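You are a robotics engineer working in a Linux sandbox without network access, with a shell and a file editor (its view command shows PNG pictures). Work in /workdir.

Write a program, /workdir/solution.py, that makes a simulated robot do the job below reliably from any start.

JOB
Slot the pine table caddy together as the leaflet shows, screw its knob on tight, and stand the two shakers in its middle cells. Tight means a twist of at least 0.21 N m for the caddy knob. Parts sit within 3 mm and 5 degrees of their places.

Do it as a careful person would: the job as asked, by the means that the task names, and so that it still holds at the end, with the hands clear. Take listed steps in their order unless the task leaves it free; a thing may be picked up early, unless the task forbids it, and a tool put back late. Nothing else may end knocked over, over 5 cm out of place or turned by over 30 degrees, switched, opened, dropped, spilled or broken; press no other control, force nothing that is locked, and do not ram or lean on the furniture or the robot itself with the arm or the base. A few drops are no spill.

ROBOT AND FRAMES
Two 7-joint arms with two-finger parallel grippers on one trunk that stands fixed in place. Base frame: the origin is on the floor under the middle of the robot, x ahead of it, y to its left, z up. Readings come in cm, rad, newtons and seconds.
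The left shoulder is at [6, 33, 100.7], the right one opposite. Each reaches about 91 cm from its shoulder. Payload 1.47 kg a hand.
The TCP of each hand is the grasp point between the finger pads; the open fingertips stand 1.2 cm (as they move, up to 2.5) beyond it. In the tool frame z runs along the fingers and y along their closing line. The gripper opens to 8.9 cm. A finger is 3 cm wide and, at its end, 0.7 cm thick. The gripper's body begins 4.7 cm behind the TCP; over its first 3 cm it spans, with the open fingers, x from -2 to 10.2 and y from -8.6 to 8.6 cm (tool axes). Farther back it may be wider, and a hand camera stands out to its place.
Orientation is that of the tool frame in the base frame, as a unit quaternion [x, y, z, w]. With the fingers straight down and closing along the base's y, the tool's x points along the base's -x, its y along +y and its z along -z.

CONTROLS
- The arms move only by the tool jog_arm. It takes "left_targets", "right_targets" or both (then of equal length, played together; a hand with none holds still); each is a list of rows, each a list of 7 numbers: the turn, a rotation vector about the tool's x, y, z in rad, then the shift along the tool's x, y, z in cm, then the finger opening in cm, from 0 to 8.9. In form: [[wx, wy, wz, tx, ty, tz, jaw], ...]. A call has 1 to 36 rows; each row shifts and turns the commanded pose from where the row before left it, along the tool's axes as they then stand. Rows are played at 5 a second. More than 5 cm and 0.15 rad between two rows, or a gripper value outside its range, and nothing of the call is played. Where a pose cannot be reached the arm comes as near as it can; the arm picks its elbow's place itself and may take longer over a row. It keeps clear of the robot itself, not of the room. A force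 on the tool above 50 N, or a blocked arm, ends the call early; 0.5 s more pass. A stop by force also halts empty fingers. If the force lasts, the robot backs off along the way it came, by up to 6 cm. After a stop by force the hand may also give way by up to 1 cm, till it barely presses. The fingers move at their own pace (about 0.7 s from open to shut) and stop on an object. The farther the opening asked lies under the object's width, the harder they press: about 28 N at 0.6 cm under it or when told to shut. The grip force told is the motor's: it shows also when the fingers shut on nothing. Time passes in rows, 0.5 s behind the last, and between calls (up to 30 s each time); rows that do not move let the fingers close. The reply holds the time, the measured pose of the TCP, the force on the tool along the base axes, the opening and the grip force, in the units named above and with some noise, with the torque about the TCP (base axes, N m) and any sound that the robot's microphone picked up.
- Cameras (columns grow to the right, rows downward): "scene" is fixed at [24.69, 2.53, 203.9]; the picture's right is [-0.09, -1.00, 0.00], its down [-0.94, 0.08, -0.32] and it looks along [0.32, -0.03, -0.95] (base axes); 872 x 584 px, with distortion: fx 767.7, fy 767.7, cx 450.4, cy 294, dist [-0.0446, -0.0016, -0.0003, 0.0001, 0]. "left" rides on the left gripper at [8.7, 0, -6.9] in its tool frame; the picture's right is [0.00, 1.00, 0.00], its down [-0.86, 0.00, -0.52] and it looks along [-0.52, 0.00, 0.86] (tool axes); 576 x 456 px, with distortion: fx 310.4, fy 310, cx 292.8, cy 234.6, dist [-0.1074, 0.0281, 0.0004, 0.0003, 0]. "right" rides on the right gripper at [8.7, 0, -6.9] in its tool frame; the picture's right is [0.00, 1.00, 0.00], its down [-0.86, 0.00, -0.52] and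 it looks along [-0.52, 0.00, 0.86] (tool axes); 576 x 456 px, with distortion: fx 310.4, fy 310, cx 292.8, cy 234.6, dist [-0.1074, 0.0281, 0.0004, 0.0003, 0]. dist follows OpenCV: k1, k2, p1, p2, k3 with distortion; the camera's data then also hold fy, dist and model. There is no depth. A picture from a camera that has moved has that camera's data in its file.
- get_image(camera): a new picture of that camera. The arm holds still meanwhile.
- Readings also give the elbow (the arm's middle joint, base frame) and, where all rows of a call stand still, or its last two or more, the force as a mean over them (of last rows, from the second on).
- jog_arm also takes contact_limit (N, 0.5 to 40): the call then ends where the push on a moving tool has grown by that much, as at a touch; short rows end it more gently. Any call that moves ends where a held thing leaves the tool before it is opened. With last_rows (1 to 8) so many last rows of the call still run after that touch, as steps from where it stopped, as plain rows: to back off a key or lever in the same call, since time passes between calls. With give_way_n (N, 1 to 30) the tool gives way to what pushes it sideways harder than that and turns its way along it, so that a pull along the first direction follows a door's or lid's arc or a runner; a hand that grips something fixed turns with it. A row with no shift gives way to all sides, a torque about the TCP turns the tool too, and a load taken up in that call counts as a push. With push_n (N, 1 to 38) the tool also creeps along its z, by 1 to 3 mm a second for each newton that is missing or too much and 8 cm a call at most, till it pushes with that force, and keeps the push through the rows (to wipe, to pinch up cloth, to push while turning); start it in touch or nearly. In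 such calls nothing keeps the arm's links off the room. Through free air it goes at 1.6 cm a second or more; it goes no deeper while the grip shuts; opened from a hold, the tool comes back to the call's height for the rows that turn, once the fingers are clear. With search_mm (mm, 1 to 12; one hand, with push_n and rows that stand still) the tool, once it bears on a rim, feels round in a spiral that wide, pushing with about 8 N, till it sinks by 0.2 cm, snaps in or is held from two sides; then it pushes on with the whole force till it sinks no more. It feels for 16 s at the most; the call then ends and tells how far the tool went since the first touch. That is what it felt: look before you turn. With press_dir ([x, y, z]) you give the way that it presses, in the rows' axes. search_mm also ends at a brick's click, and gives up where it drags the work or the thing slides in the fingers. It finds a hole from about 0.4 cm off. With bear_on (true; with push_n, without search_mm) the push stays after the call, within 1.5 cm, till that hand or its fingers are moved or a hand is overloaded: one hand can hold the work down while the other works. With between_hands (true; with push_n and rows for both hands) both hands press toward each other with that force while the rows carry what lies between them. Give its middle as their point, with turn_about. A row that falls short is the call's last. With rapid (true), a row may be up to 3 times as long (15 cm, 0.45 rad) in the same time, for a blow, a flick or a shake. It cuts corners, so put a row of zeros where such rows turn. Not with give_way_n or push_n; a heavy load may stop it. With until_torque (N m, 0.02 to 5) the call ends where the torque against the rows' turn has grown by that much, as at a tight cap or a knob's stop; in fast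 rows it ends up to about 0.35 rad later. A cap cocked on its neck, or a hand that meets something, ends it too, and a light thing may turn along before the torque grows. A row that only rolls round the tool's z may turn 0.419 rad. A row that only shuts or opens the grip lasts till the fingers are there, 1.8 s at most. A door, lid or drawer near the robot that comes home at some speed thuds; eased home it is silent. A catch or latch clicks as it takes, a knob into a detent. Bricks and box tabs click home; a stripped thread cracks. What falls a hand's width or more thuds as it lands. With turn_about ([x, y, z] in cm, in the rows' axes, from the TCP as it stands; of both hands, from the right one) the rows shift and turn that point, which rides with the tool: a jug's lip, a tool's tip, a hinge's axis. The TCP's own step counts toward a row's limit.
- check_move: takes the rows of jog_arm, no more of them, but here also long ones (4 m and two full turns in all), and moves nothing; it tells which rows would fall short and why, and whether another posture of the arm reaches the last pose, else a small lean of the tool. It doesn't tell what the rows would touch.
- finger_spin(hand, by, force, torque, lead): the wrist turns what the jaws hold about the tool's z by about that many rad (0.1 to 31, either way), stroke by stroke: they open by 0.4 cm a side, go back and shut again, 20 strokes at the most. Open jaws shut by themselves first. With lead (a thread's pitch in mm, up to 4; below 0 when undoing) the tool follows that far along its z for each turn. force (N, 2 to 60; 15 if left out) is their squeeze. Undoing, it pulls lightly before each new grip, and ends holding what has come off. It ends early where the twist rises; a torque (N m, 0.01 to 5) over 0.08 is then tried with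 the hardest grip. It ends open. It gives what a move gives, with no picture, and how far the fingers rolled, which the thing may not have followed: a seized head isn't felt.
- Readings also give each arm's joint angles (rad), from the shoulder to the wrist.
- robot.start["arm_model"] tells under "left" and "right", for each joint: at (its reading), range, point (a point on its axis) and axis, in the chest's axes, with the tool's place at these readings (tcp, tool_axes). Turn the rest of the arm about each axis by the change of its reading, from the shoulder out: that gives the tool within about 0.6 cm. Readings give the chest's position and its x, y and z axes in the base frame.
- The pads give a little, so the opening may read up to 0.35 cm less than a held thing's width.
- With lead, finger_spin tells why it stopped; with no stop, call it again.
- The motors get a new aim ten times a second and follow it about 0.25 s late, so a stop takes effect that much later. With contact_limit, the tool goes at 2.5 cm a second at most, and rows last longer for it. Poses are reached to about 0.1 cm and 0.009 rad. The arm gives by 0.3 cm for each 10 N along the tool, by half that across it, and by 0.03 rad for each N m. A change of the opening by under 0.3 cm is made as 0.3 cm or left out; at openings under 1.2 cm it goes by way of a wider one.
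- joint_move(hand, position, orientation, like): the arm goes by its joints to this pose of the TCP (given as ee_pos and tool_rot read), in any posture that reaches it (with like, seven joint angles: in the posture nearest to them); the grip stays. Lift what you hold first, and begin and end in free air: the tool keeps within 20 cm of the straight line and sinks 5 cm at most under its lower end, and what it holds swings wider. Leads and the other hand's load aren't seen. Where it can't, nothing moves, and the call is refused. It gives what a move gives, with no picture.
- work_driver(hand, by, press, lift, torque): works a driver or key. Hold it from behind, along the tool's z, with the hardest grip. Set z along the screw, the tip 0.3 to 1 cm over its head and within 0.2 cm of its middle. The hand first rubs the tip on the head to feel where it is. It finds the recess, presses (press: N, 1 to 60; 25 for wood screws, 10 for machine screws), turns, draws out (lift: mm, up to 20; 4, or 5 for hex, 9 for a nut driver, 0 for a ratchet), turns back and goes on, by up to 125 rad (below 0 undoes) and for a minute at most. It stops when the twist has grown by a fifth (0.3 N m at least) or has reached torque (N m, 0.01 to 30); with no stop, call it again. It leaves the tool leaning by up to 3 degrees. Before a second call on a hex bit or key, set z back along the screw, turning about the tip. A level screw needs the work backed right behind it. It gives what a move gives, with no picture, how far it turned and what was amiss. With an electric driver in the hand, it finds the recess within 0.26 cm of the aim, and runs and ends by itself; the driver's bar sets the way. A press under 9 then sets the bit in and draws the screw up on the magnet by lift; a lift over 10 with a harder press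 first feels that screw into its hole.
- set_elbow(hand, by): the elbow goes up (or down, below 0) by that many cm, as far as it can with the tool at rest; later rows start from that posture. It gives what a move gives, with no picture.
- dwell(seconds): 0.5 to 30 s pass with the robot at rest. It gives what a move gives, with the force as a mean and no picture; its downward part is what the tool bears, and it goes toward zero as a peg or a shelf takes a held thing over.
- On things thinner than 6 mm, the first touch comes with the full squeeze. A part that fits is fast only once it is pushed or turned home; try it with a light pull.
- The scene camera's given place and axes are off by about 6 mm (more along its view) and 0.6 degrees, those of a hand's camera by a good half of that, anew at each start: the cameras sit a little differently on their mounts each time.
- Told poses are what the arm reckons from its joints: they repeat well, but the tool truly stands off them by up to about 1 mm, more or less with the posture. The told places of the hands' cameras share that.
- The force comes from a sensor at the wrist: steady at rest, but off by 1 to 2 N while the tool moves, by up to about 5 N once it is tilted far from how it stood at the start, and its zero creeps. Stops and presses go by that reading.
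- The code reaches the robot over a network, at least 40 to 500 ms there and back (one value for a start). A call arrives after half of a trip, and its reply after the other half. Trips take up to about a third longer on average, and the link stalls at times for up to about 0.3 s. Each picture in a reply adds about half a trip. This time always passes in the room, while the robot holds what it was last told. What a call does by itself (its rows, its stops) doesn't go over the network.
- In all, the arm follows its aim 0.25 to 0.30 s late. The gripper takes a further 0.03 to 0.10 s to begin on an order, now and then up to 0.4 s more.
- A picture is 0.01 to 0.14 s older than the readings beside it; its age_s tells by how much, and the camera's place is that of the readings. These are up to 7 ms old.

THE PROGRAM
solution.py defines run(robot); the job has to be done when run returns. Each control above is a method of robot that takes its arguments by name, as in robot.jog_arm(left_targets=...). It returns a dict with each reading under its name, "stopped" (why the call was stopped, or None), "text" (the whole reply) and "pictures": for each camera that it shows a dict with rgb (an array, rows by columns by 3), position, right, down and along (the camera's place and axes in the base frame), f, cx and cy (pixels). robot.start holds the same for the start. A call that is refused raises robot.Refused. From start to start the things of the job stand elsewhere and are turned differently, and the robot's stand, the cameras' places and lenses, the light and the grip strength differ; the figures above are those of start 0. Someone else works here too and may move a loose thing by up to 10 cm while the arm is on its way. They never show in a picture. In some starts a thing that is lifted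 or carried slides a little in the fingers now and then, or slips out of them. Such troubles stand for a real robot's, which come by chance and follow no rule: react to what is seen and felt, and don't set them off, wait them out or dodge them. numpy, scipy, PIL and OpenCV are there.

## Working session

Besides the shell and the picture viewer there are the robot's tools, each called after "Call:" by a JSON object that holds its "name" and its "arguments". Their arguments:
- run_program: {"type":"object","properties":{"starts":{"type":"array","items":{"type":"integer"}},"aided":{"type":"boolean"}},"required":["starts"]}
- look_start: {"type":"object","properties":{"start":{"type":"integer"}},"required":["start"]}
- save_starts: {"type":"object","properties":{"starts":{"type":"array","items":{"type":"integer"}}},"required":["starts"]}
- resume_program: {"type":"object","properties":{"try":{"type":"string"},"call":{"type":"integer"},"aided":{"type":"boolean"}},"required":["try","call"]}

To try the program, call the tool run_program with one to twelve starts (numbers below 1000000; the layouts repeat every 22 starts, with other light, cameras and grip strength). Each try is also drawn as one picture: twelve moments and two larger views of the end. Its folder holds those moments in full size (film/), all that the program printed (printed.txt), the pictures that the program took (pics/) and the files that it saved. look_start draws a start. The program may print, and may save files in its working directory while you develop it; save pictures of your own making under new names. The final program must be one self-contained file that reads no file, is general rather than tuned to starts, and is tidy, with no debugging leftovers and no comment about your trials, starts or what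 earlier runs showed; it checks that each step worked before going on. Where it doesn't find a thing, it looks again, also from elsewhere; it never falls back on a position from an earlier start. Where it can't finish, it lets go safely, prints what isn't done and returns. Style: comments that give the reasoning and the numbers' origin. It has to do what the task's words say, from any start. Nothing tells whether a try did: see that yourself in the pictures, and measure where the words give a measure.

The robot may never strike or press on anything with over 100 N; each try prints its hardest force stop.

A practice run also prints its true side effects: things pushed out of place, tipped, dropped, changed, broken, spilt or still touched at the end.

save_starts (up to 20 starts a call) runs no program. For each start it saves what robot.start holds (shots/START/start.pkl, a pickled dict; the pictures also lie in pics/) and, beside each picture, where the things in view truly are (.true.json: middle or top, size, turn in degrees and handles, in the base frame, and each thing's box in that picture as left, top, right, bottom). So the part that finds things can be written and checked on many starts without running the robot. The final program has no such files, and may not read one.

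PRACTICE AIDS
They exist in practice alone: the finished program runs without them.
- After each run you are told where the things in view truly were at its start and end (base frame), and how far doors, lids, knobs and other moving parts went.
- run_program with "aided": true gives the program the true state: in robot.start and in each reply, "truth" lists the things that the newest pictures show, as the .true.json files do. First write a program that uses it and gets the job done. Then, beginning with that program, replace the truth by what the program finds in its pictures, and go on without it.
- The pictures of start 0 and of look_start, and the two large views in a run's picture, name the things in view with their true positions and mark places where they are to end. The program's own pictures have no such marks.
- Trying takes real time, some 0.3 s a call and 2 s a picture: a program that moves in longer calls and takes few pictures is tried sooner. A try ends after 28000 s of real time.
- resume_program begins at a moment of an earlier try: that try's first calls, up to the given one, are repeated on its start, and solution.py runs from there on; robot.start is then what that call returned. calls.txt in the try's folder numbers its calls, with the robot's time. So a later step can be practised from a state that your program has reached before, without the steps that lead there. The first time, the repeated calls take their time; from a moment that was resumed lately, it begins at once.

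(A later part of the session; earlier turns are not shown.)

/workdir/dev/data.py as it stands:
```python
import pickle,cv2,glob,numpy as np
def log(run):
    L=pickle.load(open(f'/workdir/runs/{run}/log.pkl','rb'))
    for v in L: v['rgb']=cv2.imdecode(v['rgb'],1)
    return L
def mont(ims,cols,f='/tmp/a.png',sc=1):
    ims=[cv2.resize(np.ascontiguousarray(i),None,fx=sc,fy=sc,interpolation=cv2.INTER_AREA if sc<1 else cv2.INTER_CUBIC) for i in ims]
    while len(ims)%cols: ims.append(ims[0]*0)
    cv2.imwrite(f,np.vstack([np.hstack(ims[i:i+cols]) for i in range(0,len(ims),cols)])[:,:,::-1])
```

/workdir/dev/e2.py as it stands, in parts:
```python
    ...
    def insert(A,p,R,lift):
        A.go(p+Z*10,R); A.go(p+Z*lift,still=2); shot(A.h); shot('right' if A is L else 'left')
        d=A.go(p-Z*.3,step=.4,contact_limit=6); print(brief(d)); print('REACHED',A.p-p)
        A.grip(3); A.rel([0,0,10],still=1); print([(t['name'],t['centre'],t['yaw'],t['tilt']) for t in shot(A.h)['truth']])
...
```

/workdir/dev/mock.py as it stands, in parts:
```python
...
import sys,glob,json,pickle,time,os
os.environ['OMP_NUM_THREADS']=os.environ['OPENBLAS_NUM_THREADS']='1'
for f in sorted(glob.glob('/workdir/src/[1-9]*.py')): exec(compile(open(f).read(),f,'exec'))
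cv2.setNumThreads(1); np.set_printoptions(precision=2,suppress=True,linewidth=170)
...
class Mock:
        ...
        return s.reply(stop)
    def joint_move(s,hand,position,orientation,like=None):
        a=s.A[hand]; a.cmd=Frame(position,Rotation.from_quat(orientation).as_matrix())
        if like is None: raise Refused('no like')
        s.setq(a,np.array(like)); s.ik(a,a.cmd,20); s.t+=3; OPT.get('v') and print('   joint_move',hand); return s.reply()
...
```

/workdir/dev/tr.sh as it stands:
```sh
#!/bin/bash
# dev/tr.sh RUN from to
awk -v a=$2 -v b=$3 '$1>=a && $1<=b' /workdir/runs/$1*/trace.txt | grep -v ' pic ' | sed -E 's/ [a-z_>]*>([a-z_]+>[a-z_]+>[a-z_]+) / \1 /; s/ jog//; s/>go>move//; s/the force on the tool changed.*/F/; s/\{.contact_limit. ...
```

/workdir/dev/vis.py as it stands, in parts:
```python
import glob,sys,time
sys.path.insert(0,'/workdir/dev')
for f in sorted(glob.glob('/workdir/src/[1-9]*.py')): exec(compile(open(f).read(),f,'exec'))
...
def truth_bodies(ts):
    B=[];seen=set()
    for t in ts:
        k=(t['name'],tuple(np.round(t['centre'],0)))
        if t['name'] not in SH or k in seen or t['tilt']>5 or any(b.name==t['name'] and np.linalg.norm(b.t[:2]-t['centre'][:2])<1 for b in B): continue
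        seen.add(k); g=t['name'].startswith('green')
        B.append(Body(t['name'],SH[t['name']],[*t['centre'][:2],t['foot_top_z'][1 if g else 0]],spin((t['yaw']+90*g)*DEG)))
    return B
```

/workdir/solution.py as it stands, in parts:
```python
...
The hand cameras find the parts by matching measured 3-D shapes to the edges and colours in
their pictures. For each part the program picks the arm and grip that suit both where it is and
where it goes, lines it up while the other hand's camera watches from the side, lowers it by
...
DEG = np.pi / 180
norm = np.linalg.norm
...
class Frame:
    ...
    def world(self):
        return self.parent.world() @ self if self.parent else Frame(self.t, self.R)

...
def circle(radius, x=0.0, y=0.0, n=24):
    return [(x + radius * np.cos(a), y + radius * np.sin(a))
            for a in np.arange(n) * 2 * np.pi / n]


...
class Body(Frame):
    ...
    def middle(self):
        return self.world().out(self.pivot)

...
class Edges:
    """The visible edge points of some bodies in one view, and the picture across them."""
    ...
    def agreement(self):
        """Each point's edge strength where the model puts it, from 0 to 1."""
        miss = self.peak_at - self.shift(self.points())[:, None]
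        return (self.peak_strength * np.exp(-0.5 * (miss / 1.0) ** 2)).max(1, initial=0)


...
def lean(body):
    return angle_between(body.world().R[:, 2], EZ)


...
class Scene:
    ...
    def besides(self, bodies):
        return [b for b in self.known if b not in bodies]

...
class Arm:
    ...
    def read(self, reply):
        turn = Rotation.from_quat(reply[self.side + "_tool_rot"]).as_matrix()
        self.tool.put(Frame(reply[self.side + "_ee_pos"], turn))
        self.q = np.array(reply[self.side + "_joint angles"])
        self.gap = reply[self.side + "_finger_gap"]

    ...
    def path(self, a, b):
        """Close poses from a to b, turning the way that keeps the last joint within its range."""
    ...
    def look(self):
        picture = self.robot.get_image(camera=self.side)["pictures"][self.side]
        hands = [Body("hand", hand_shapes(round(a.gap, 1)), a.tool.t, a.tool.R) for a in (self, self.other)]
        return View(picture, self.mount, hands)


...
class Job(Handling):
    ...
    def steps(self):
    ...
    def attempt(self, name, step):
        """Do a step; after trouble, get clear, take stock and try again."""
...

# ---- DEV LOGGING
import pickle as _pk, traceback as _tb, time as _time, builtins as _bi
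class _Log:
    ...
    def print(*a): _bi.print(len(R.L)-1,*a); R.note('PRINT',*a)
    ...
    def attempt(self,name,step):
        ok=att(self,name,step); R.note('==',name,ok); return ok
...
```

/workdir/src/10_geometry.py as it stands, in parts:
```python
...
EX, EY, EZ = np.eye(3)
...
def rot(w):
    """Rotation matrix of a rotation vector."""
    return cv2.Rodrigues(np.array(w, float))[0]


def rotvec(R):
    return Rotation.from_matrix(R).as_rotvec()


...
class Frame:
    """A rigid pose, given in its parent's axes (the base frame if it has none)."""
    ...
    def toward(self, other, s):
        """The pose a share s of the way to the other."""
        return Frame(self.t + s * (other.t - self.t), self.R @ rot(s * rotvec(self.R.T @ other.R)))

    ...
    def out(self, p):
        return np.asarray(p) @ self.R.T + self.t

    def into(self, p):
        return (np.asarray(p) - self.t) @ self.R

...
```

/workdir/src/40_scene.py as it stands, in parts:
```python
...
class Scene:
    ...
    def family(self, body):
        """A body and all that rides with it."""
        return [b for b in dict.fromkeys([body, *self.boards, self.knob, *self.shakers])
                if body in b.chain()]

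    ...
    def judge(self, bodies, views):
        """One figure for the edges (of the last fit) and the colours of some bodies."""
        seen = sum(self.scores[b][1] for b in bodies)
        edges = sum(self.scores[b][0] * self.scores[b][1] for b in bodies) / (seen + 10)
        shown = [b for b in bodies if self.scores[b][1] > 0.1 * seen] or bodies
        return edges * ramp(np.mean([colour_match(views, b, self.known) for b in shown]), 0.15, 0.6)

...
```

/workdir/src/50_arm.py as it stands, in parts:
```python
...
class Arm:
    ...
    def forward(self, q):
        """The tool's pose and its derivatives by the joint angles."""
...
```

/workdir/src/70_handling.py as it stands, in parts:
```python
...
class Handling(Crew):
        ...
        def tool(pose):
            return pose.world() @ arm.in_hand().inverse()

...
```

```bash
cd /workdir; cat > dev/replay.py <<'E'
"""exec this; job,R=replay('016_start0',upto) runs the *current or logged* program on logged replies till call `upto` is asked for"""
import sys,glob,pickle,os,time
os.environ['OMP_NUM_THREADS']=os.environ['OPENBLAS_NUM_THREADS']='1'
sys.path.insert(0,'/workdir/dev')
from data import mont
class Stop(BaseException): pass
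class Rep:
    class Refused(Exception): pass
    def __init__(s,run,upto):
        s.L=pickle.load(open(glob.glob(f'/workdir/runs/{run}/log.pkl')[0],'rb')); s.n=0; s.upto=upto; s.start=s.un(s.L[0][2]); s.truth={}
    def un(s,d):
        import cv2
        d=dict(d); d['pictures']={k:dict(p,rgb=cv2.imdecode(p['rgb'],1)) for k,p in d['pictures'].items()}; return d
    def __getattr__(s,name):
        def call(**k):
            if s.n+1>=min(s.upto,len(s.L)) or s.L[s.n+1][0]!=name:
                f=sys._getframe(); s.stack={}
                while f: s.stack.setdefault(f.f_code.co_name,dict(f.f_locals)); f=f.f_back
                print('stop at',s.n+1,name); raise Stop
            s.n+=1; r=s.L[s.n][2]
            if isinstance(r,str): raise s.Refused(r)
            if name=='get_image': s.seen=r.get('truth')
            return s.un(r)
        return call
def load(run=None):
    if run: exec(compile(open(f'/workdir/runs/{run}/solution.py').read().split('# ---- DEV')[0],'sol','exec'),globals())
    else:
        for f in sorted(glob.glob('/workdir/src/[1-9]*.py')): exec(compile(open(f).read(),f,'exec'),globals())
    np.set_printoptions(precision=2,suppress=True,linewidth=170); cv2.setNumThreads(1)
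def replay(run,upto,hook=None):
    R=Rep(run,upto); job=Job(R)
    if hook: hook(job,R)
    try:
        for st in job.steps():
            if not job.attempt(*st): break
    except Stop: pass
    return job,R
def overlay(V,bodies,others=(),sc=1.5):
    im=cv2.resize(V.rgb.astype('u1'),None,fx=sc,fy=sc,interpolation=cv2.INTER_CUBIC)
    e=Edges(V,bodies,others,4); a=e.agreement()
    for (u,v),x in zip(e.uv,a): cv2.circle(im,(int(((u+.5)*sc-.5)*16),int(((v+.5)*sc-.5)*16)),14,(0,0,255) if x>.4 else (255,0,255),-1,cv2.LINE_AA,4)
    return im
def true(R,name,near=None,n=None):
    n=n or R.n
    while n>0:
        r=R.L[n][2]
        if R.L[n][0]=='get_image':
            ts=r.get('truth') or []; ts=ts if isinstance(ts,list) else sum([v if isinstance(v,list) else v.get('things',[]) for v in ts.values()],[])
            ts=[t for t in ts if name in t['name']]
            if ts: return min(ts,key=lambda t:0 if near is None else norm(np.array(t['centre'])-near))
        n-=1
E
cat > /tmp/r.py <<'E'
exec(open('/workdir/dev/replay.py').read()); load('016_start0')
ims=[]
def hook(job,R):
    sh=job.sight_held
    def f(arm,views):
        b=arm.held; w0=b.world(); ims.append(overlay(views[0],[b],job.scene.besides([b]),1)); s=sh(arm,views); w=b.world(); t=true(R,b.name.split()[-1])
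        print(R.n,b.name,s,'before',w0.t,lean(b)/DEG,'after',w.t,b.middle(),t['centre'],t['tilt'],t['yaw'],t['foot_top_z']); ims.append(overlay(views[0],[b],job.scene.besides([b]),1)); return s
    job.sight_held=f
job,R=replay('016_start0',60,hook); mont(ims,2)
E
python /tmp/r.py
```

```text
39 knob 0.702616178200694 before [ 56.56 -41.9   76.71] 86.06507093992737 after [ 56.77 -41.89  76.83] [ 60.37 -41.93  77.08] [59.8, -42.0, 76.6] 87 105.0 [74.6, 78.5]
55 caddy floor 0.42474560177476955 before [62.3   8.41 76.79] 5.986942573829996 after [62.54  7.97 77.56] [62.5   8.03 78.26] [62.3, 8.2, 81.8] 0 -94.0 [76.6, 86.9]
lay the caddy floor ready: the caddy floor met something above the table
stop at 60 jog_arm
```

View /tmp/a.png

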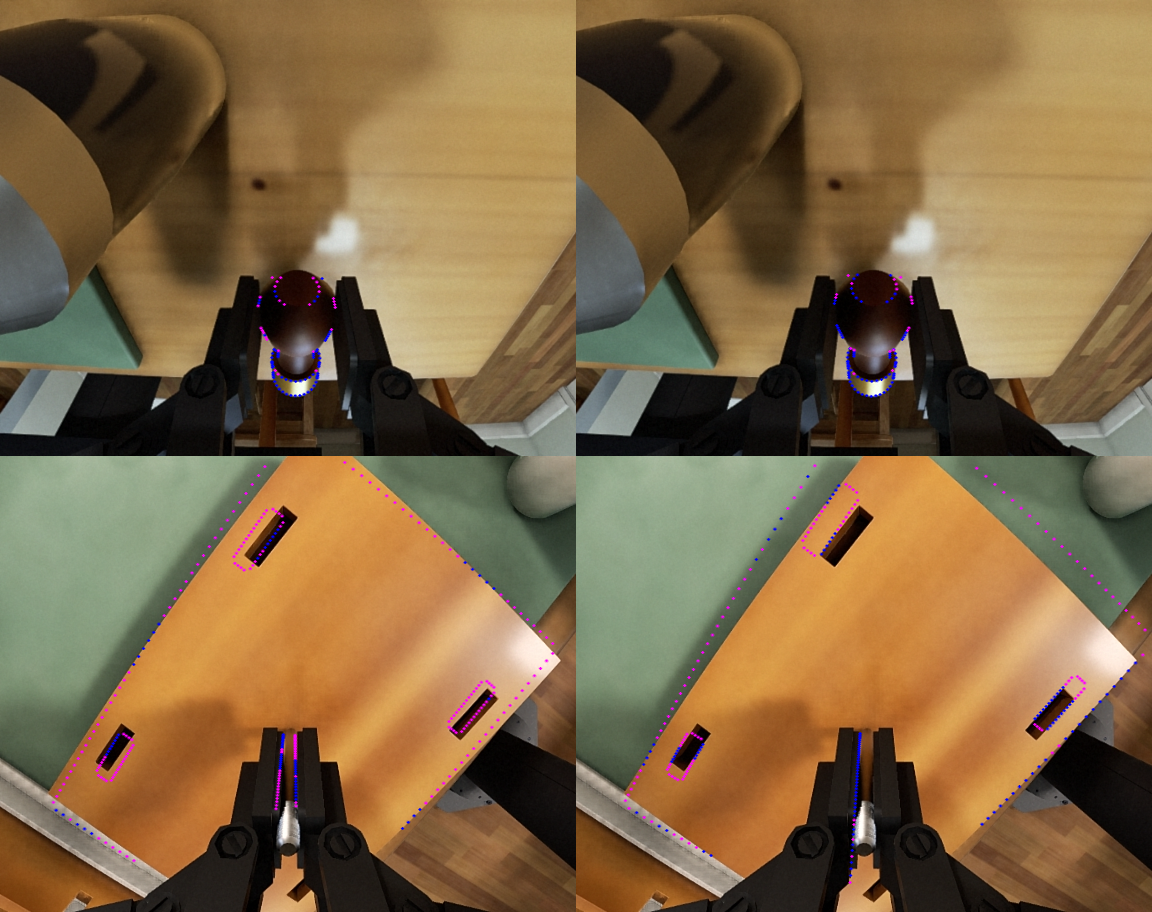

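```bash
cd /workdir; cat > dev/ikfit.py <<'E'
exec(open('/workdir/dev/replay.py').read()); load()
D=[]
for run in sys.argv[1:]:
    R=Rep(run,0); A={h:Arm(R,h) for h in('left','right')}; last=R.L[0][2]
    for n,(name,k,r) in enumerate(R.L):
        if isinstance(r,str) or name=='get_image': continue
        if name=='jog_arm' and not r['stopped']:
            h='left' if 'left_targets' in k else 'right'; a=A[h]; q0=np.array(last[h+'_joint angles']); q1=np.array(r[h+'_joint angles'])
            if abs(q1-q0).max()>.1: D.append((run,n,a,q0,q1,np.array(k[h+'_targets'])))
        last=r
print(len(D),A['left'].limits)
def sim(a,q,rows,w,L,lam,null,sub=2):
    q=q.copy(); cmd=a.forward(q)[0]
    for r in rows:
        c1=cmd@Frame(r[3:6],rot(r[:3]))
        for s in range(1,sub+1):
            pose=cmd.toward(c1,s/sub)
            for it in range(2):
                now,J=a.forward(q); e=np.r_[pose.t-now.t,L*rotvec(pose.R@now.R.T)]; J[3:]*=L; Jw=J*w
                P=w[:,None]*(Jw.T@np.linalg.inv(Jw@Jw.T+lam*np.eye(6))); d=P@e
                if null and it==0: d+=(np.eye(7)-P@J)@null(q,a)
                q+=d
        cmd=c1
    return q
if __name__=='__main__':
    pickle.dump([(r,n,q0,q1,rows,a.side) for r,n,a,q0,q1,rows in D],open('/tmp/ik.pkl','wb'))
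    E=np.array([sim(a,q0,rows,np.ones(7),30,.3,None)-q1 for _,_,a,q0,q1,rows in D]); e=abs(E).max(1); print(np.percentile(e,[25,50,75,90,97]))
    for i in np.argsort(-e)[:25]: print(D[i][0][4:],D[i][1],D[i][2].side[0],D[i][3],D[i][4],D[i][4]+E[i])
E
python dev/ikfit.py 016_start12 016_start0 016_start1 016_start7
```

```text
244 [[-3.05 -2.02 -3.05 -0.05 -3.05 -1.66 -3.05]
 [ 3.05  2.06  3.05  3.16  3.05  3.11  3.05]]
[0.01 0.02 0.04 0.1  1.64]
start0 23 r [ 0.21  0.3   0.36  1.77 -0.17  0.65 -1.28] [-0.72  0.23  1.22  2.79  0.38 -0.64 -0.4 ] [ 0.23 -0.    0.16  2.42  3.15  0.13 -3.15]
start12 8 l [ 0.98  0.19 -0.87  2.26 -1.12 -0.29  1.08] [-0.33  0.12  0.68  2.02 -0.13  0.59 -1.3 ] [ 0.71  0.64 -0.72  1.2  -2.6  -1.03  1.41]
start7 8 l [ 0.09  0.01  0.2   2.54  0.04 -0.28 -0.03] [-1.19  0.74  1.72  2.08 -1.04  0.93 -0.72] [ 0.14  0.41  0.2   1.43 -3.26 -0.88  1.83]
start7 45 r [-2.09 -0.46  2.1   2.75 -0.43 -0.81  0.56] [ 0.37 -0.61 -0.55  2.39 -0.43  0.97  0.34] [-1.88 -0.27  1.31  1.83 -2.75 -1.06  2.77]
start0 82 r [-0.58 -0.3   0.85  2.15  0.12  0.68  0.24] [-1.81 -0.92  2.23  0.83  0.31  1.11  0.81] [ 0.61  0.94  0.97  0.76 -1.29  1.39  1.26]
start7 290 r [ 0.89  0.9   0.18  1.46 -1.83  1.49 -0.98] [ 0.91  1.31  0.22  0.35 -1.26  1.93 -0.74] [ 0.24  1.59  0.36 -0.58  0.08  2.24  1.08]
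start1 82 r [ 0.35 -0.6  -0.53  2.38 -0.41  0.96  0.33] [ 0.02  0.76  0.67  2.68  0.06 -1.36 -0.46] [-1.7  -0.86  2.32  2.67 -0.06 -1.37  0.62]
start7 88 r [ 0.28 -0.58 -0.48  2.39 -0.37  0.95  0.29] [-0.02  0.85  0.8   2.59  0.09 -1.31 -0.6 ] [-1.69 -0.84  2.37  2.6  -0.08 -1.31  0.58]
start12 202 l [ 2.56 -1.31 -1.72  1.03  1.68 -1.28 -2.68] [ 2.68 -1.37 -1.3   1.    1.54 -1.57 -3.06] [ 3.69 -1.17 -1.21 -0.53  1.47 -1.72 -4.59]
start1 26 r [-0.02  0.2  -0.04  2.29  3.06  0.19 -3.06] [ 0.79 -0.07 -0.76  2.14  2.73 -0.21 -2.72] [ 1.06 -0.14 -0.88  2.29  1.9  -0.26 -1.84]
start7 292 r [ 0.9   1.31  0.22  0.35 -1.26  1.93 -0.73] [ 0.89  0.9   0.14  0.74 -1.2   1.81 -0.46] [ 0.97  1.33  0.18 -0.02 -1.36  1.92 -0.77]
start0 8 l [ 0.91  0.16 -0.72  2.31 -0.89 -0.26  0.84] [-0.38  0.12  0.77  2.02 -0.14  0.6  -1.29] [-0.94  0.61  1.52  1.96 -0.9   0.85 -0.82]
start1 8 l [ 0.76  0.14 -0.5   2.33 -0.69 -0.23  0.64] [-0.5   0.18  0.94  1.99 -0.25  0.62 -1.23] [-0.87  0.58  1.48  1.94 -0.86  0.83 -0.84]
start12 205 l [ 2.68 -1.36 -1.3   0.98  1.54 -1.58 -3.06] [ 1.6  -0.8  -1.16  1.93  2.16 -1.37 -2.25] [ 1.91 -1.28 -0.96  1.98  1.78 -1.84 -2.01]
start7 6 l [ 0.08 -0.29  0.03  2.24 -0.09  0.66  0.17] [ 0.09  0.01  0.2   2.54  0.04 -0.28 -0.03] [-0.23  0.01  0.52  2.54  0.03 -0.28 -0.03]
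start1 25 r [ 0.46  0.09 -0.14  2.31  3.05  0.11 -3.05] [-0.02  0.2  -0.04  2.29  3.06  0.19 -3.06] [ 0.19  0.29 -0.32  2.21  2.99  0.2  -2.9 ]
start0 6 l [ 0.08 -0.3   0.04  2.24 -0.08  0.66  0.17] [ 0.91  0.16 -0.72  2.31 -0.89 -0.26  0.84] [ 1.06  0.2  -0.91  2.26 -1.13 -0.3   1.1 ]
start1 6 l [ 0.07 -0.3   0.04  2.25 -0.08  0.65  0.16] [ 0.76  0.14 -0.5   2.33 -0.69 -0.23  0.64] [ 0.86  0.16 -0.64  2.28 -0.94 -0.25  0.88]
start12 6 l [ 0.14 -0.3  -0.02  2.24 -0.11  0.66  0.18] [ 0.98  0.19 -0.87  2.26 -1.12 -0.29  1.08] [ 0.9   0.16 -0.75  2.31 -0.9  -0.26  0.86]
start7 200 r [ 0.07 -0.54 -0.31  2.4  -0.23  0.92  0.18] [-0.15  0.55  0.95  2.5   0.26 -0.98 -0.55] [-0.25  0.66  1.09  2.5   0.3  -1.01 -0.69]
start12 67 r [-0.29 -0.51 -0.01  2.4  -0.    0.9   0.  ] [-2.   -0.64  2.44  2.28 -0.34 -0.76  0.58] [-2.1  -0.59  2.56  2.29 -0.28 -0.74  0.46]
start12 30 r [-1.03  0.68  1.38  2.9   0.59 -1.01 -0.83] [ 0.2   1.16  1.2   0.81  1.99 -1.35 -2.71] [ 0.22  1.12  1.08  0.8   2.11 -1.31 -2.74]
start0 71 r [-0.59 -0.31  0.85  2.15  0.13  0.68  0.22] [-1.83 -0.94  2.23  0.79  0.32  1.13  0.82] [-1.85 -0.89  2.34  0.82  0.2   1.1   0.85]
start12 27 r [-1.05  0.73  1.35  2.6   0.76 -0.88 -1.03] [-1.03  0.68  1.38  2.9   0.59 -1.01 -0.83] [-1.05  0.79  1.42  2.89  0.64 -1.07 -0.93]
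start0 93 r [-0.56 -0.3   0.84  2.15  0.1   0.68  0.25] [ 0.65  0.92  0.84  0.74 -1.18  1.36  1.24] [ 0.62  0.93  0.95  0.76 -1.27  1.39  1.26]
```

```bash
cd /workdir; dev/tr.sh 016_start7 243 292 | cut -c1-150; grep == runs/016_start7/trace.txt | tr '\n' ';'
```

```text
243 t524 r close_on  p 63.1 -23.5 80.2 g 3.1 F -0.3 0.4 -0.8 q -0.1 0.5 0.3 1.7 -0.2 0.8 2.2 
244 t532 r travel  p 61.7 3.2 93.9 g 3.2 F -0.2 0.1 -0.7 q 0.7 1.1 0.3 0.7 -1.1 1.8 -0.6 
245 t536 r travel  p 61.3 11.2 94.0 g 3.1 F 0.0 0.3 -1.1 q 0.8 0.7 0.2 1.5 -1.8 1.3 -1.0 
246 t537 r travel  p 61.2 11.2 92.3 g 3.1 F 0.1 0.1 -0.8 q 0.8 0.7 0.2 1.5 -1.8 1.3 -1.0 
247 t541 l travel  p 56.3 24.9 99.1 g 8.8 F -0.3 -0.2 0.0 q 1.5 -1.2 -1.4 2.3 -0.4 0.5 -0.9 
250 t545 r line_up  p 61.0 11.0 90.5 g 3.1 F -0.1 0.5 -0.6 q 0.8 0.8 0.2 1.5 -1.8 1.3 -0.9 
253 t549 r line_up  p 60.9 11.1 90.5 g 3.2 F 0.0 0.2 -1.0 q 0.8 0.8 0.2 1.5 -1.8 1.4 -0.9 
256 t553 r fit_in>feel>move c5 p 61.0 11.1 89.9 g 3.1 F 0.6 0.3 0.6 q 0.8 0.8 0.2 1.5 -1.8 1.4 -0.9 STOP stopped in row 7 (right hand): the force on t
257 t555 r fit_in>feel>move c5 p 60.9 11.2 89.9 g 3.1 F 0.7 0.4 1.1 q 0.8 0.8 0.2 1.5 -1.8 1.4 -0.9 STOP stopped in row 5 (right hand): the force on t
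258 t557 r fit_in  p 60.9 11.2 91.0 g 3.1 F 0.0 0.5 -0.8 q 0.8 0.8 0.2 1.5 -1.8 1.4 -0.9 
261 t560 r line_up  p 60.9 11.1 90.3 g 3.1 F 0.0 0.2 -0.4 q 0.8 0.8 0.2 1.5 -1.8 1.4 -0.9 
264 t564 r line_up  p 60.8 11.4 90.7 g 3.1 F 0.0 0.4 -0.9 q 0.8 0.8 0.2 1.5 -1.8 1.4 -0.9 
267 t568 r line_up  p 60.8 11.3 90.6 g 3.2 F 0.0 0.4 -0.7 q 0.8 0.8 0.2 1.5 -1.8 1.4 -0.9 
270 t571 r line_up  p 60.9 11.1 90.4 g 3.1 F -0.1 0.4 -0.6 q 0.8 0.8 0.2 1.5 -1.8 1.4 -0.9 
271 t573 r fit_in>feel>move c5 p 61.0 11.0 89.9 g 3.1 F -0.3 0.3 0.4 q 0.8 0.8 0.2 1.5 -1.8 1.4 -0.9 STOP stopped in row 7 (right hand): the force on 
272 t575 r fit_in>feel>move c5 p 61.0 11.1 89.9 g 3.2 F -0.1 0.4 1.0 q 0.8 0.8 0.2 1.5 -1.8 1.4 -0.9 STOP stopped in row 4 (right hand): the force on 
273 t577 r fit_in  p 60.9 11.1 90.9 g 3.2 F -0.3 0.4 -0.7 q 0.8 0.8 0.2 1.5 -1.8 1.4 -0.9 
276 t580 r line_up  p 60.8 11.2 90.8 g 3.1 F 0.0 0.6 -0.6 q 0.8 0.8 0.2 1.5 -1.8 1.4 -0.9 
279 t583 r line_up  p 60.8 11.4 90.7 g 3.1 F -0.1 0.4 -0.8 q 0.8 0.8 0.1 1.5 -1.8 1.4 -0.9 
282 t586 r line_up  p 60.9 11.2 90.4 g 3.2 F 0.0 0.4 -0.5 q 0.8 0.9 0.2 1.4 -1.8 1.4 -1.0 
285 t590 r line_up  p 60.9 11.2 90.2 g 3.1 F -0.4 0.9 -0.4 q 0.8 0.9 0.1 1.4 -1.8 1.5 -0.9 
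286 t592 r fit_in>feel>move c5 p 60.9 11.2 89.8 g 3.2 F -0.1 0.4 0.4 q 0.8 0.9 0.1 1.4 -1.8 1.5 -0.9 STOP stopped in row 6 (right hand): the force on 
287 t594 r fit_in>feel>move c5 p 60.9 11.2 89.8 g 3.1 F 0.2 1.0 0.4 q 0.8 0.9 0.1 1.4 -1.8 1.4 -0.9 STOP stopped in row 4 (right hand): the force on t
288 t596 r fit_in  p 60.9 11.2 90.8 g 3.2 F 0.0 1.0 -0.8 q 0.8 0.9 0.1 1.4 -1.8 1.4 -0.9 
288 t596 PRINT put the knob on the post: the knob stops 0.9 cm above its place
288 t596 PRINT put the knob on the post: there is no free way for the right hand
288 t596 PRINT put the knob on the post: there is no free way for the right hand
288 t596 PRINT put the knob on the post: there is no free way for the right hand
288 t596 PRINT put the knob on the post: there is no free way for the right hand
288 t596 == put the knob on the post False
289 t610 l travel  p 45.0 45.0 104.6 g 8.8 F 0.1 -0.3 -0.1 q 0.4 -0.6 -0.5 2.3 -0.4 0.9 0.3 
290 t614 r travel  p 61.1 4.2 95.2 g 3.2 F -0.5 0.8 -0.6 q 0.9 1.3 0.2 0.3 -1.2 1.9 -0.7 
291 t616 r travel  p 61.2 4.2 95.3 g 3.2 F -0.3 1.2 -0.5 q 0.9 1.3 0.2 0.3 -1.2 1.9 -0.7 
292 t618 r travel>unwind>move  p 61.2 4.3 108.7 g 3.2 F -0.4 0.6 -0.6 q 0.8 0.9 0.1 0.7 -1.2 1.8 -0.4 
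44 t110 == find the parts True;58 t141 == lay the caddy floor ready True;77 t180 == slot in side rail 1 True;105 t232 == slot in side rail 2 True;126 t279 == slot in cross board 1 True;146 t322 == slot in cross board 2 True;165 t359 == slot in cross board 3 True;191 t405 == slot in cross board 4 True;217 t457 == slot in the middle rail True;288 t596 == put the knob on the post False;
```

```bash
cd /workdir; cat > /tmp/r.py <<'E'
exec(open('/workdir/dev/replay.py').read()); load('016_start7')
ims=[]
def hook(job,R):
    lu=job.line_up; vf=job.offset
    def f(arm,pose):
        n0=R.n; lu(arm,pose); b=arm.held; F=job.scene.floor; t=true(R,b.name.split()[-1] if 'kn' in b.name else b.name,b.middle()); tf=true(R,'floor')
        c=b.world().out((b.low+b.high)/2)
        print(n0,R.n,b.name,'rel bel',c-F.t,'true',np.array(t['centre'])-(*tf['centre'][:2],74.7),t['tilt'],t['yaw'],tf['yaw'],'floor bel',F.t,tf['centre'],'sc %.2f'%job.scene.scores[b][0])
    def g(body,seat,views):
        o=vf(body,seat,views); print('     offset',R.n,np.array(o)*[1,57] if o else o,'judge %.2f'%job.scene.judge([body],views)); return o
    job.line_up=f; job.offset=g
    sh=job.sight_held
    def h(arm,views):
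        s=sh(arm,views)
        if arm.held.name=='knob': ims.append([overlay(v,[arm.held,*job.scene.family(job.scene.floor)],[],1) for v in views])
        return s
    job.sight_held=h
job,R=replay('016_start7',289,hook); print(len(ims)); mont(ims[1]+ims[-1],2)
E
python /tmp/r.py
```

```text
67 72 side rail rel bel [6.78 0.05 4.76] true [6.8 0.1 4.7] 0 -90.0 -89.0 floor bel [62.45 11.14 74.85] [62.5, 11.1, 79.7] sc 0.66
     offset 77 [0.11 1.54] judge 0.68
88 100 side rail rel bel [-6.87 -0.13  4.66] true [-6.9  0.   4.7] 0 -90.0 -89.0 floor bel [62.45 11.19 74.82] [62.5, 11.1, 79.7] sc 0.65
     offset 105 [0.11 0.51] judge 0.66
116 121 cross board rel bel [-0.12 10.19  9.49] true [-0.2 10.2  9.5] 0 0.0 -90.0 floor bel [62.34 11.13 74.77] [62.5, 11.1, 79.7] sc 0.82
     offset 126 [0.05 0.14] judge 0.73
136 141 cross board rel bel [-0.03  3.39  9.49] true [-0.1  3.4  9.5] 0 0.0 -90.0 floor bel [62.34 11.19 74.83] [62.5, 11.1, 79.7] sc 0.79
     offset 146 [0.06 0.77] judge 0.74
155 160 cross board rel bel [ 0.05 -3.39  9.48] true [ 0.  -3.3  9.5] 0 0.0 -90.0 floor bel [62.31 11.19 74.82] [62.5, 11.1, 79.7] sc 0.78
     offset 165 [0.12 0.02] judge 0.70
174 186 cross board rel bel [  0.07 -10.24   9.5 ] true [  0.  -10.2   9.5] 1 0.0 -90.0 floor bel [62.36 11.16 74.8 ] [62.5, 11.1, 79.7] sc 0.78
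     offset 191 [0.06 0.12] judge 0.68
200 212 middle rail rel bel [ 0.01  0.09 14.2 ] true [-0.1  0.  14.2] 1 -89.0 -89.0 floor bel [62.52 11.17 74.87] [62.5, 11.1, 79.7] sc 0.77
     offset 217 [0.19 2.64] judge 0.65
247 255 knob rel bel [-0.02  0.01 14.18] true [ 0.1 -0.5 14.2] 1 174.0 -89.0 floor bel [62.42 10.96 74.68] [62.5, 11.1, 79.7] sc 0.47
258 270 knob rel bel [ 0.01 -0.03 14.19] true [ 0.1 -0.2 14.4] 1 173.0 -89.0 floor bel [62.46 10.96 74.66] [62.5, 11.1, 79.7] sc 0.48
273 285 knob rel bel [-0.   -0.01 14.13] true [ 0.1 -0.5 14.2] 1 168.0 -89.0 floor bel [62.65 10.92 74.63] [62.5, 11.1, 79.7] sc 0.51
put the knob on the post: the knob stops 0.9 cm above its place
put the knob on the post: there is no free way for the right hand
put the knob on the post: there is no free way for the right hand
put the knob on the post: there is no free way for the right hand
put the knob on the post: there is no free way for the right hand
11
```

View /tmp/a.png

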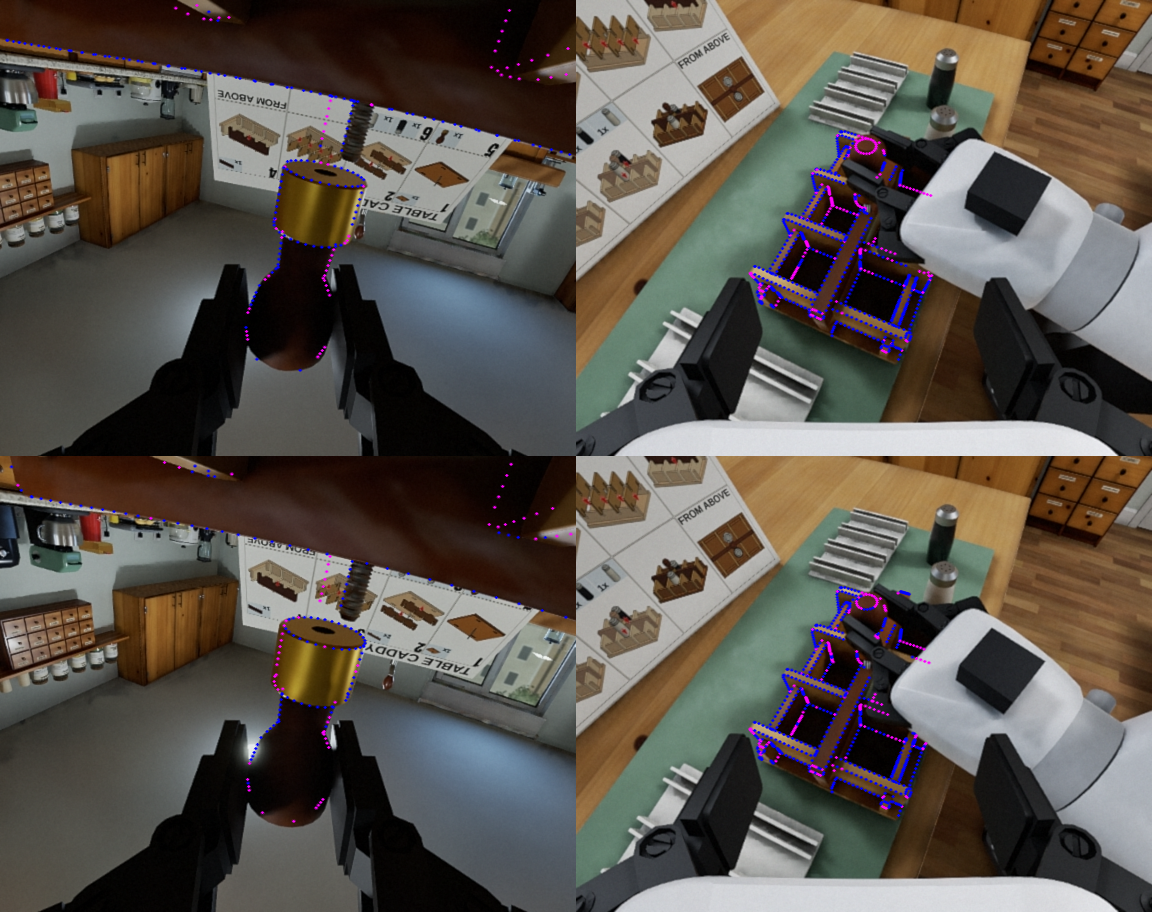

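```bash
cd /workdir; cat > /tmp/r.py <<'E'
exec(open('/workdir/dev/replay.py').read()); load('016_start7')
job,R=replay('016_start7',256)
arm=job.arms[1]; sc=job.scene
t=true(R,'knob'); print(t); c=np.array(t['centre']); print('bulb in tool',arm.tool.into(c+2.2*EZ),'belief',arm.tool.into(sc.knob.world().out(5.8*EZ)),'tool R',arm.tool.R.T, 'pinch',arm.pinch.t,rotvec(arm.pinch.R)/DEG,'knob',sc.knob.world().t,sc.knob.world().R[:,2])
for a in job.arms: print(a.side,a.mount.t,rotvec(a.mount.R)/DEG)
print([ (l[0],l[2]['pictures'].keys()) for l in R.L[254:256]])
p=R.un(R.L[254][2])['pictures']['right']; C=Frame(p['position'],np.array([p[k] for k in('right','down','along')]).T); print(arm.tool.into(C.t),(arm.tool.R.T@C.R).T,p.get('age_s'))
print([(x['name'],x['centre'],x['yaw'],x['tilt']) for x in R.seen])
E
python /tmp/r.py; dev/tr.sh 016_start7 1 45 | sed -E 's/ g .* q / q /' | cut -c1-110
```

```text
stop at 256 jog_arm
{'name': 'caddy knob', 'centre': [62.6, 10.6, 88.9], 'size': [3.1, 3.1, 7.2], 'yaw': 174.0, 'tilt': 1, 'foot_top_z': [85.3, 92.5]}
bulb in tool [-0.71 -0.25  1.72] belief [-0.71  0.08  1.44] tool R [[-0.13 -0.17 -0.98]
 [ 0.24  0.95 -0.2 ]
 [ 0.96 -0.26 -0.08]] pinch [-0.71  0.08  1.44] [-1.92  0.73 -1.03] knob [62.39 10.95 85.26] [0.   0.01 1.  ]
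left [ 0.04  0.66 -1.  ] [ 0.23 -0.06 -0.06]
right [0.32 0.42 0.61] [ 0.25 -0.29  0.14]
[('get_image', dict_keys(['right'])), ('get_image', dict_keys(['left']))]
[ 8.63  0.01 -6.93] [[ 0.    1.    0.  ]
 [-0.86  0.   -0.52]
 [-0.52  0.    0.86]] 0.089
[('caddy floor', [62.5, 11.1, 79.7], -89.0, 0), ('side rail', [69.3, 11.2, 77.9], -89.0, 0), ('side rail', [55.7, 11.0, 77.9], -89.0, 0), ('cross board', [62.4, 21.2, 79.1], 1.0, 0), ('cross board', [62.5, 14.4, 79.1], 1.0, 0), ('cross board', [62.6, 7.6, 79.1], 1.0, 0), ('cross board', [62.7, 0.8, 79.1], 1.0, 0), ('middle rail', [62.5, 11.0, 79.7], -89.0, 0), ('salt shaker', [59.2, -5.8, 79.5], -11.0, 0), ('pepper shaker', [62.5, -18.9, 79.5], 84.0, 0), ('caddy knob', [62.6, 10.6, 88.9], 174.0, 1), ('green cutting board', [69.9, 9.3, 74.1], -90.0, 0), ('long board rack', [69.8, 35.3, 75.7], -90.0, 0), ('short board rack', [75.6, -15.9, 75.7], -90.0, 0), ('leaflet', [102.0, 9.8, 86.8], -102.0, 0)]
1 t4 joi l survey>swing_to  p 56.1 28.0 107.6 q 0.0 -0.2 0.0 2.2 -0.0 0.6 0.1 
2 t8 joi r survey>swing_to  p 56.1 -16.0 107.5 q 0.4 -0.1 -0.0 2.1 -0.3 0.7 0.5 
5 t16 r travel  p 44.9 -44.9 104.7 q 0.1 -0.5 -0.3 2.4 -0.2 0.9 0.2 
6 t18 l travel  p 58.7 17.6 95.9 q 0.0 0.0 0.2 2.5 0.0 -0.2 -0.0 
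8 t24 l travel  p 58.8 17.8 98.8 q -1.1 0.7 1.7 2.0 -1.0 0.9 -0.7 
10 t28 l travel  p 58.7 17.8 95.9 q -1.0 0.4 1.4 2.0 -0.6 0.9 0.4 
12 t33 l travel  p 58.7 17.8 98.9 q -1.4 0.1 1.7 2.1 -0.2 0.5 1.5 
14 t36 l travel  p 44.9 44.9 104.5 q -2.1 0.9 2.2 2.3 -0.9 1.2 0.7 
15 t40 joi l withdraw>unwind>swing_to  p 45.0 45.0 104.6 q -0.2 -0.5 -0.0 2.4 0.0 0.9 -0.0 
16 t44 r travel  p 60.8 5.7 95.8 q 0.5 0.3 -0.0 2.0 -0.7 -0.1 0.6 
18 t48 r travel  p 60.7 5.8 98.8 q 0.5 0.3 0.0 1.6 -0.0 0.6 1.4 
20 t52 r travel  p 60.8 5.8 95.9 q 0.4 0.5 0.2 1.4 -0.1 0.9 0.0 
22 t57 r travel  p 60.7 5.8 98.8 q 0.2 0.4 0.4 1.6 -0.3 0.7 -1.2 
24 t69 r travel  p 53.2 -21.3 87.3 q 0.2 0.0 0.0 2.3 3.0 0.1 -3.0 
26 t72 l travel  p 56.8 28.2 107.3 q -0.1 -0.2 0.2 2.2 0.0 0.6 0.1 
28 t74 r travel  p 53.2 -21.3 87.3 q 0.2 0.0 0.0 2.3 3.0 0.1 -3.0 
29 t76 r travel>unwind>move  p 53.3 -21.4 98.7 q 0.5 -0.1 -0.2 2.2 2.8 -0.2 -2.8 
30 t81 joi r travel>unwind>swing_to  p 44.9 -45.0 104.6 q -0.3 -0.5 0.0 2.4 -0.0 0.9 0.0 
31 t84 r travel  p 57.1 -12.6 107.5 q -0.1 -0.1 0.5 2.0 -0.2 0.7 0.5 
33 t89 r travel  p 53.1 -21.0 87.8 q -1.8 -0.2 1.9 2.7 -0.4 -0.6 0.4 
35 t92 l travel  p 62.8 18.2 97.4 q -0.1 0.1 0.3 2.1 -0.4 0.4 0.5 
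37 t95 r travel  p 54.0 0.2 97.4 q -1.2 -0.3 1.8 2.0 0.0 0.5 0.6 
39 t101 r travel  p 51.0 -9.4 87.2 q -1.8 -0.3 2.1 2.6 -0.4 -0.6 0.4 
41 t106 r travel  p 53.2 -21.1 87.3 q -1.9 -0.2 2.0 2.7 -0.4 -0.6 0.4 
43 t110 r travel  p 52.9 -26.2 84.0 q -2.0 -0.4 2.1 2.7 -0.4 -0.8 0.5 
44 t110 == find the parts True
45 t116 r travel  p 45.0 -44.9 104.6 q 0.3 -0.6 -0.5 2.3 -0.4 0.9 0.3 
```

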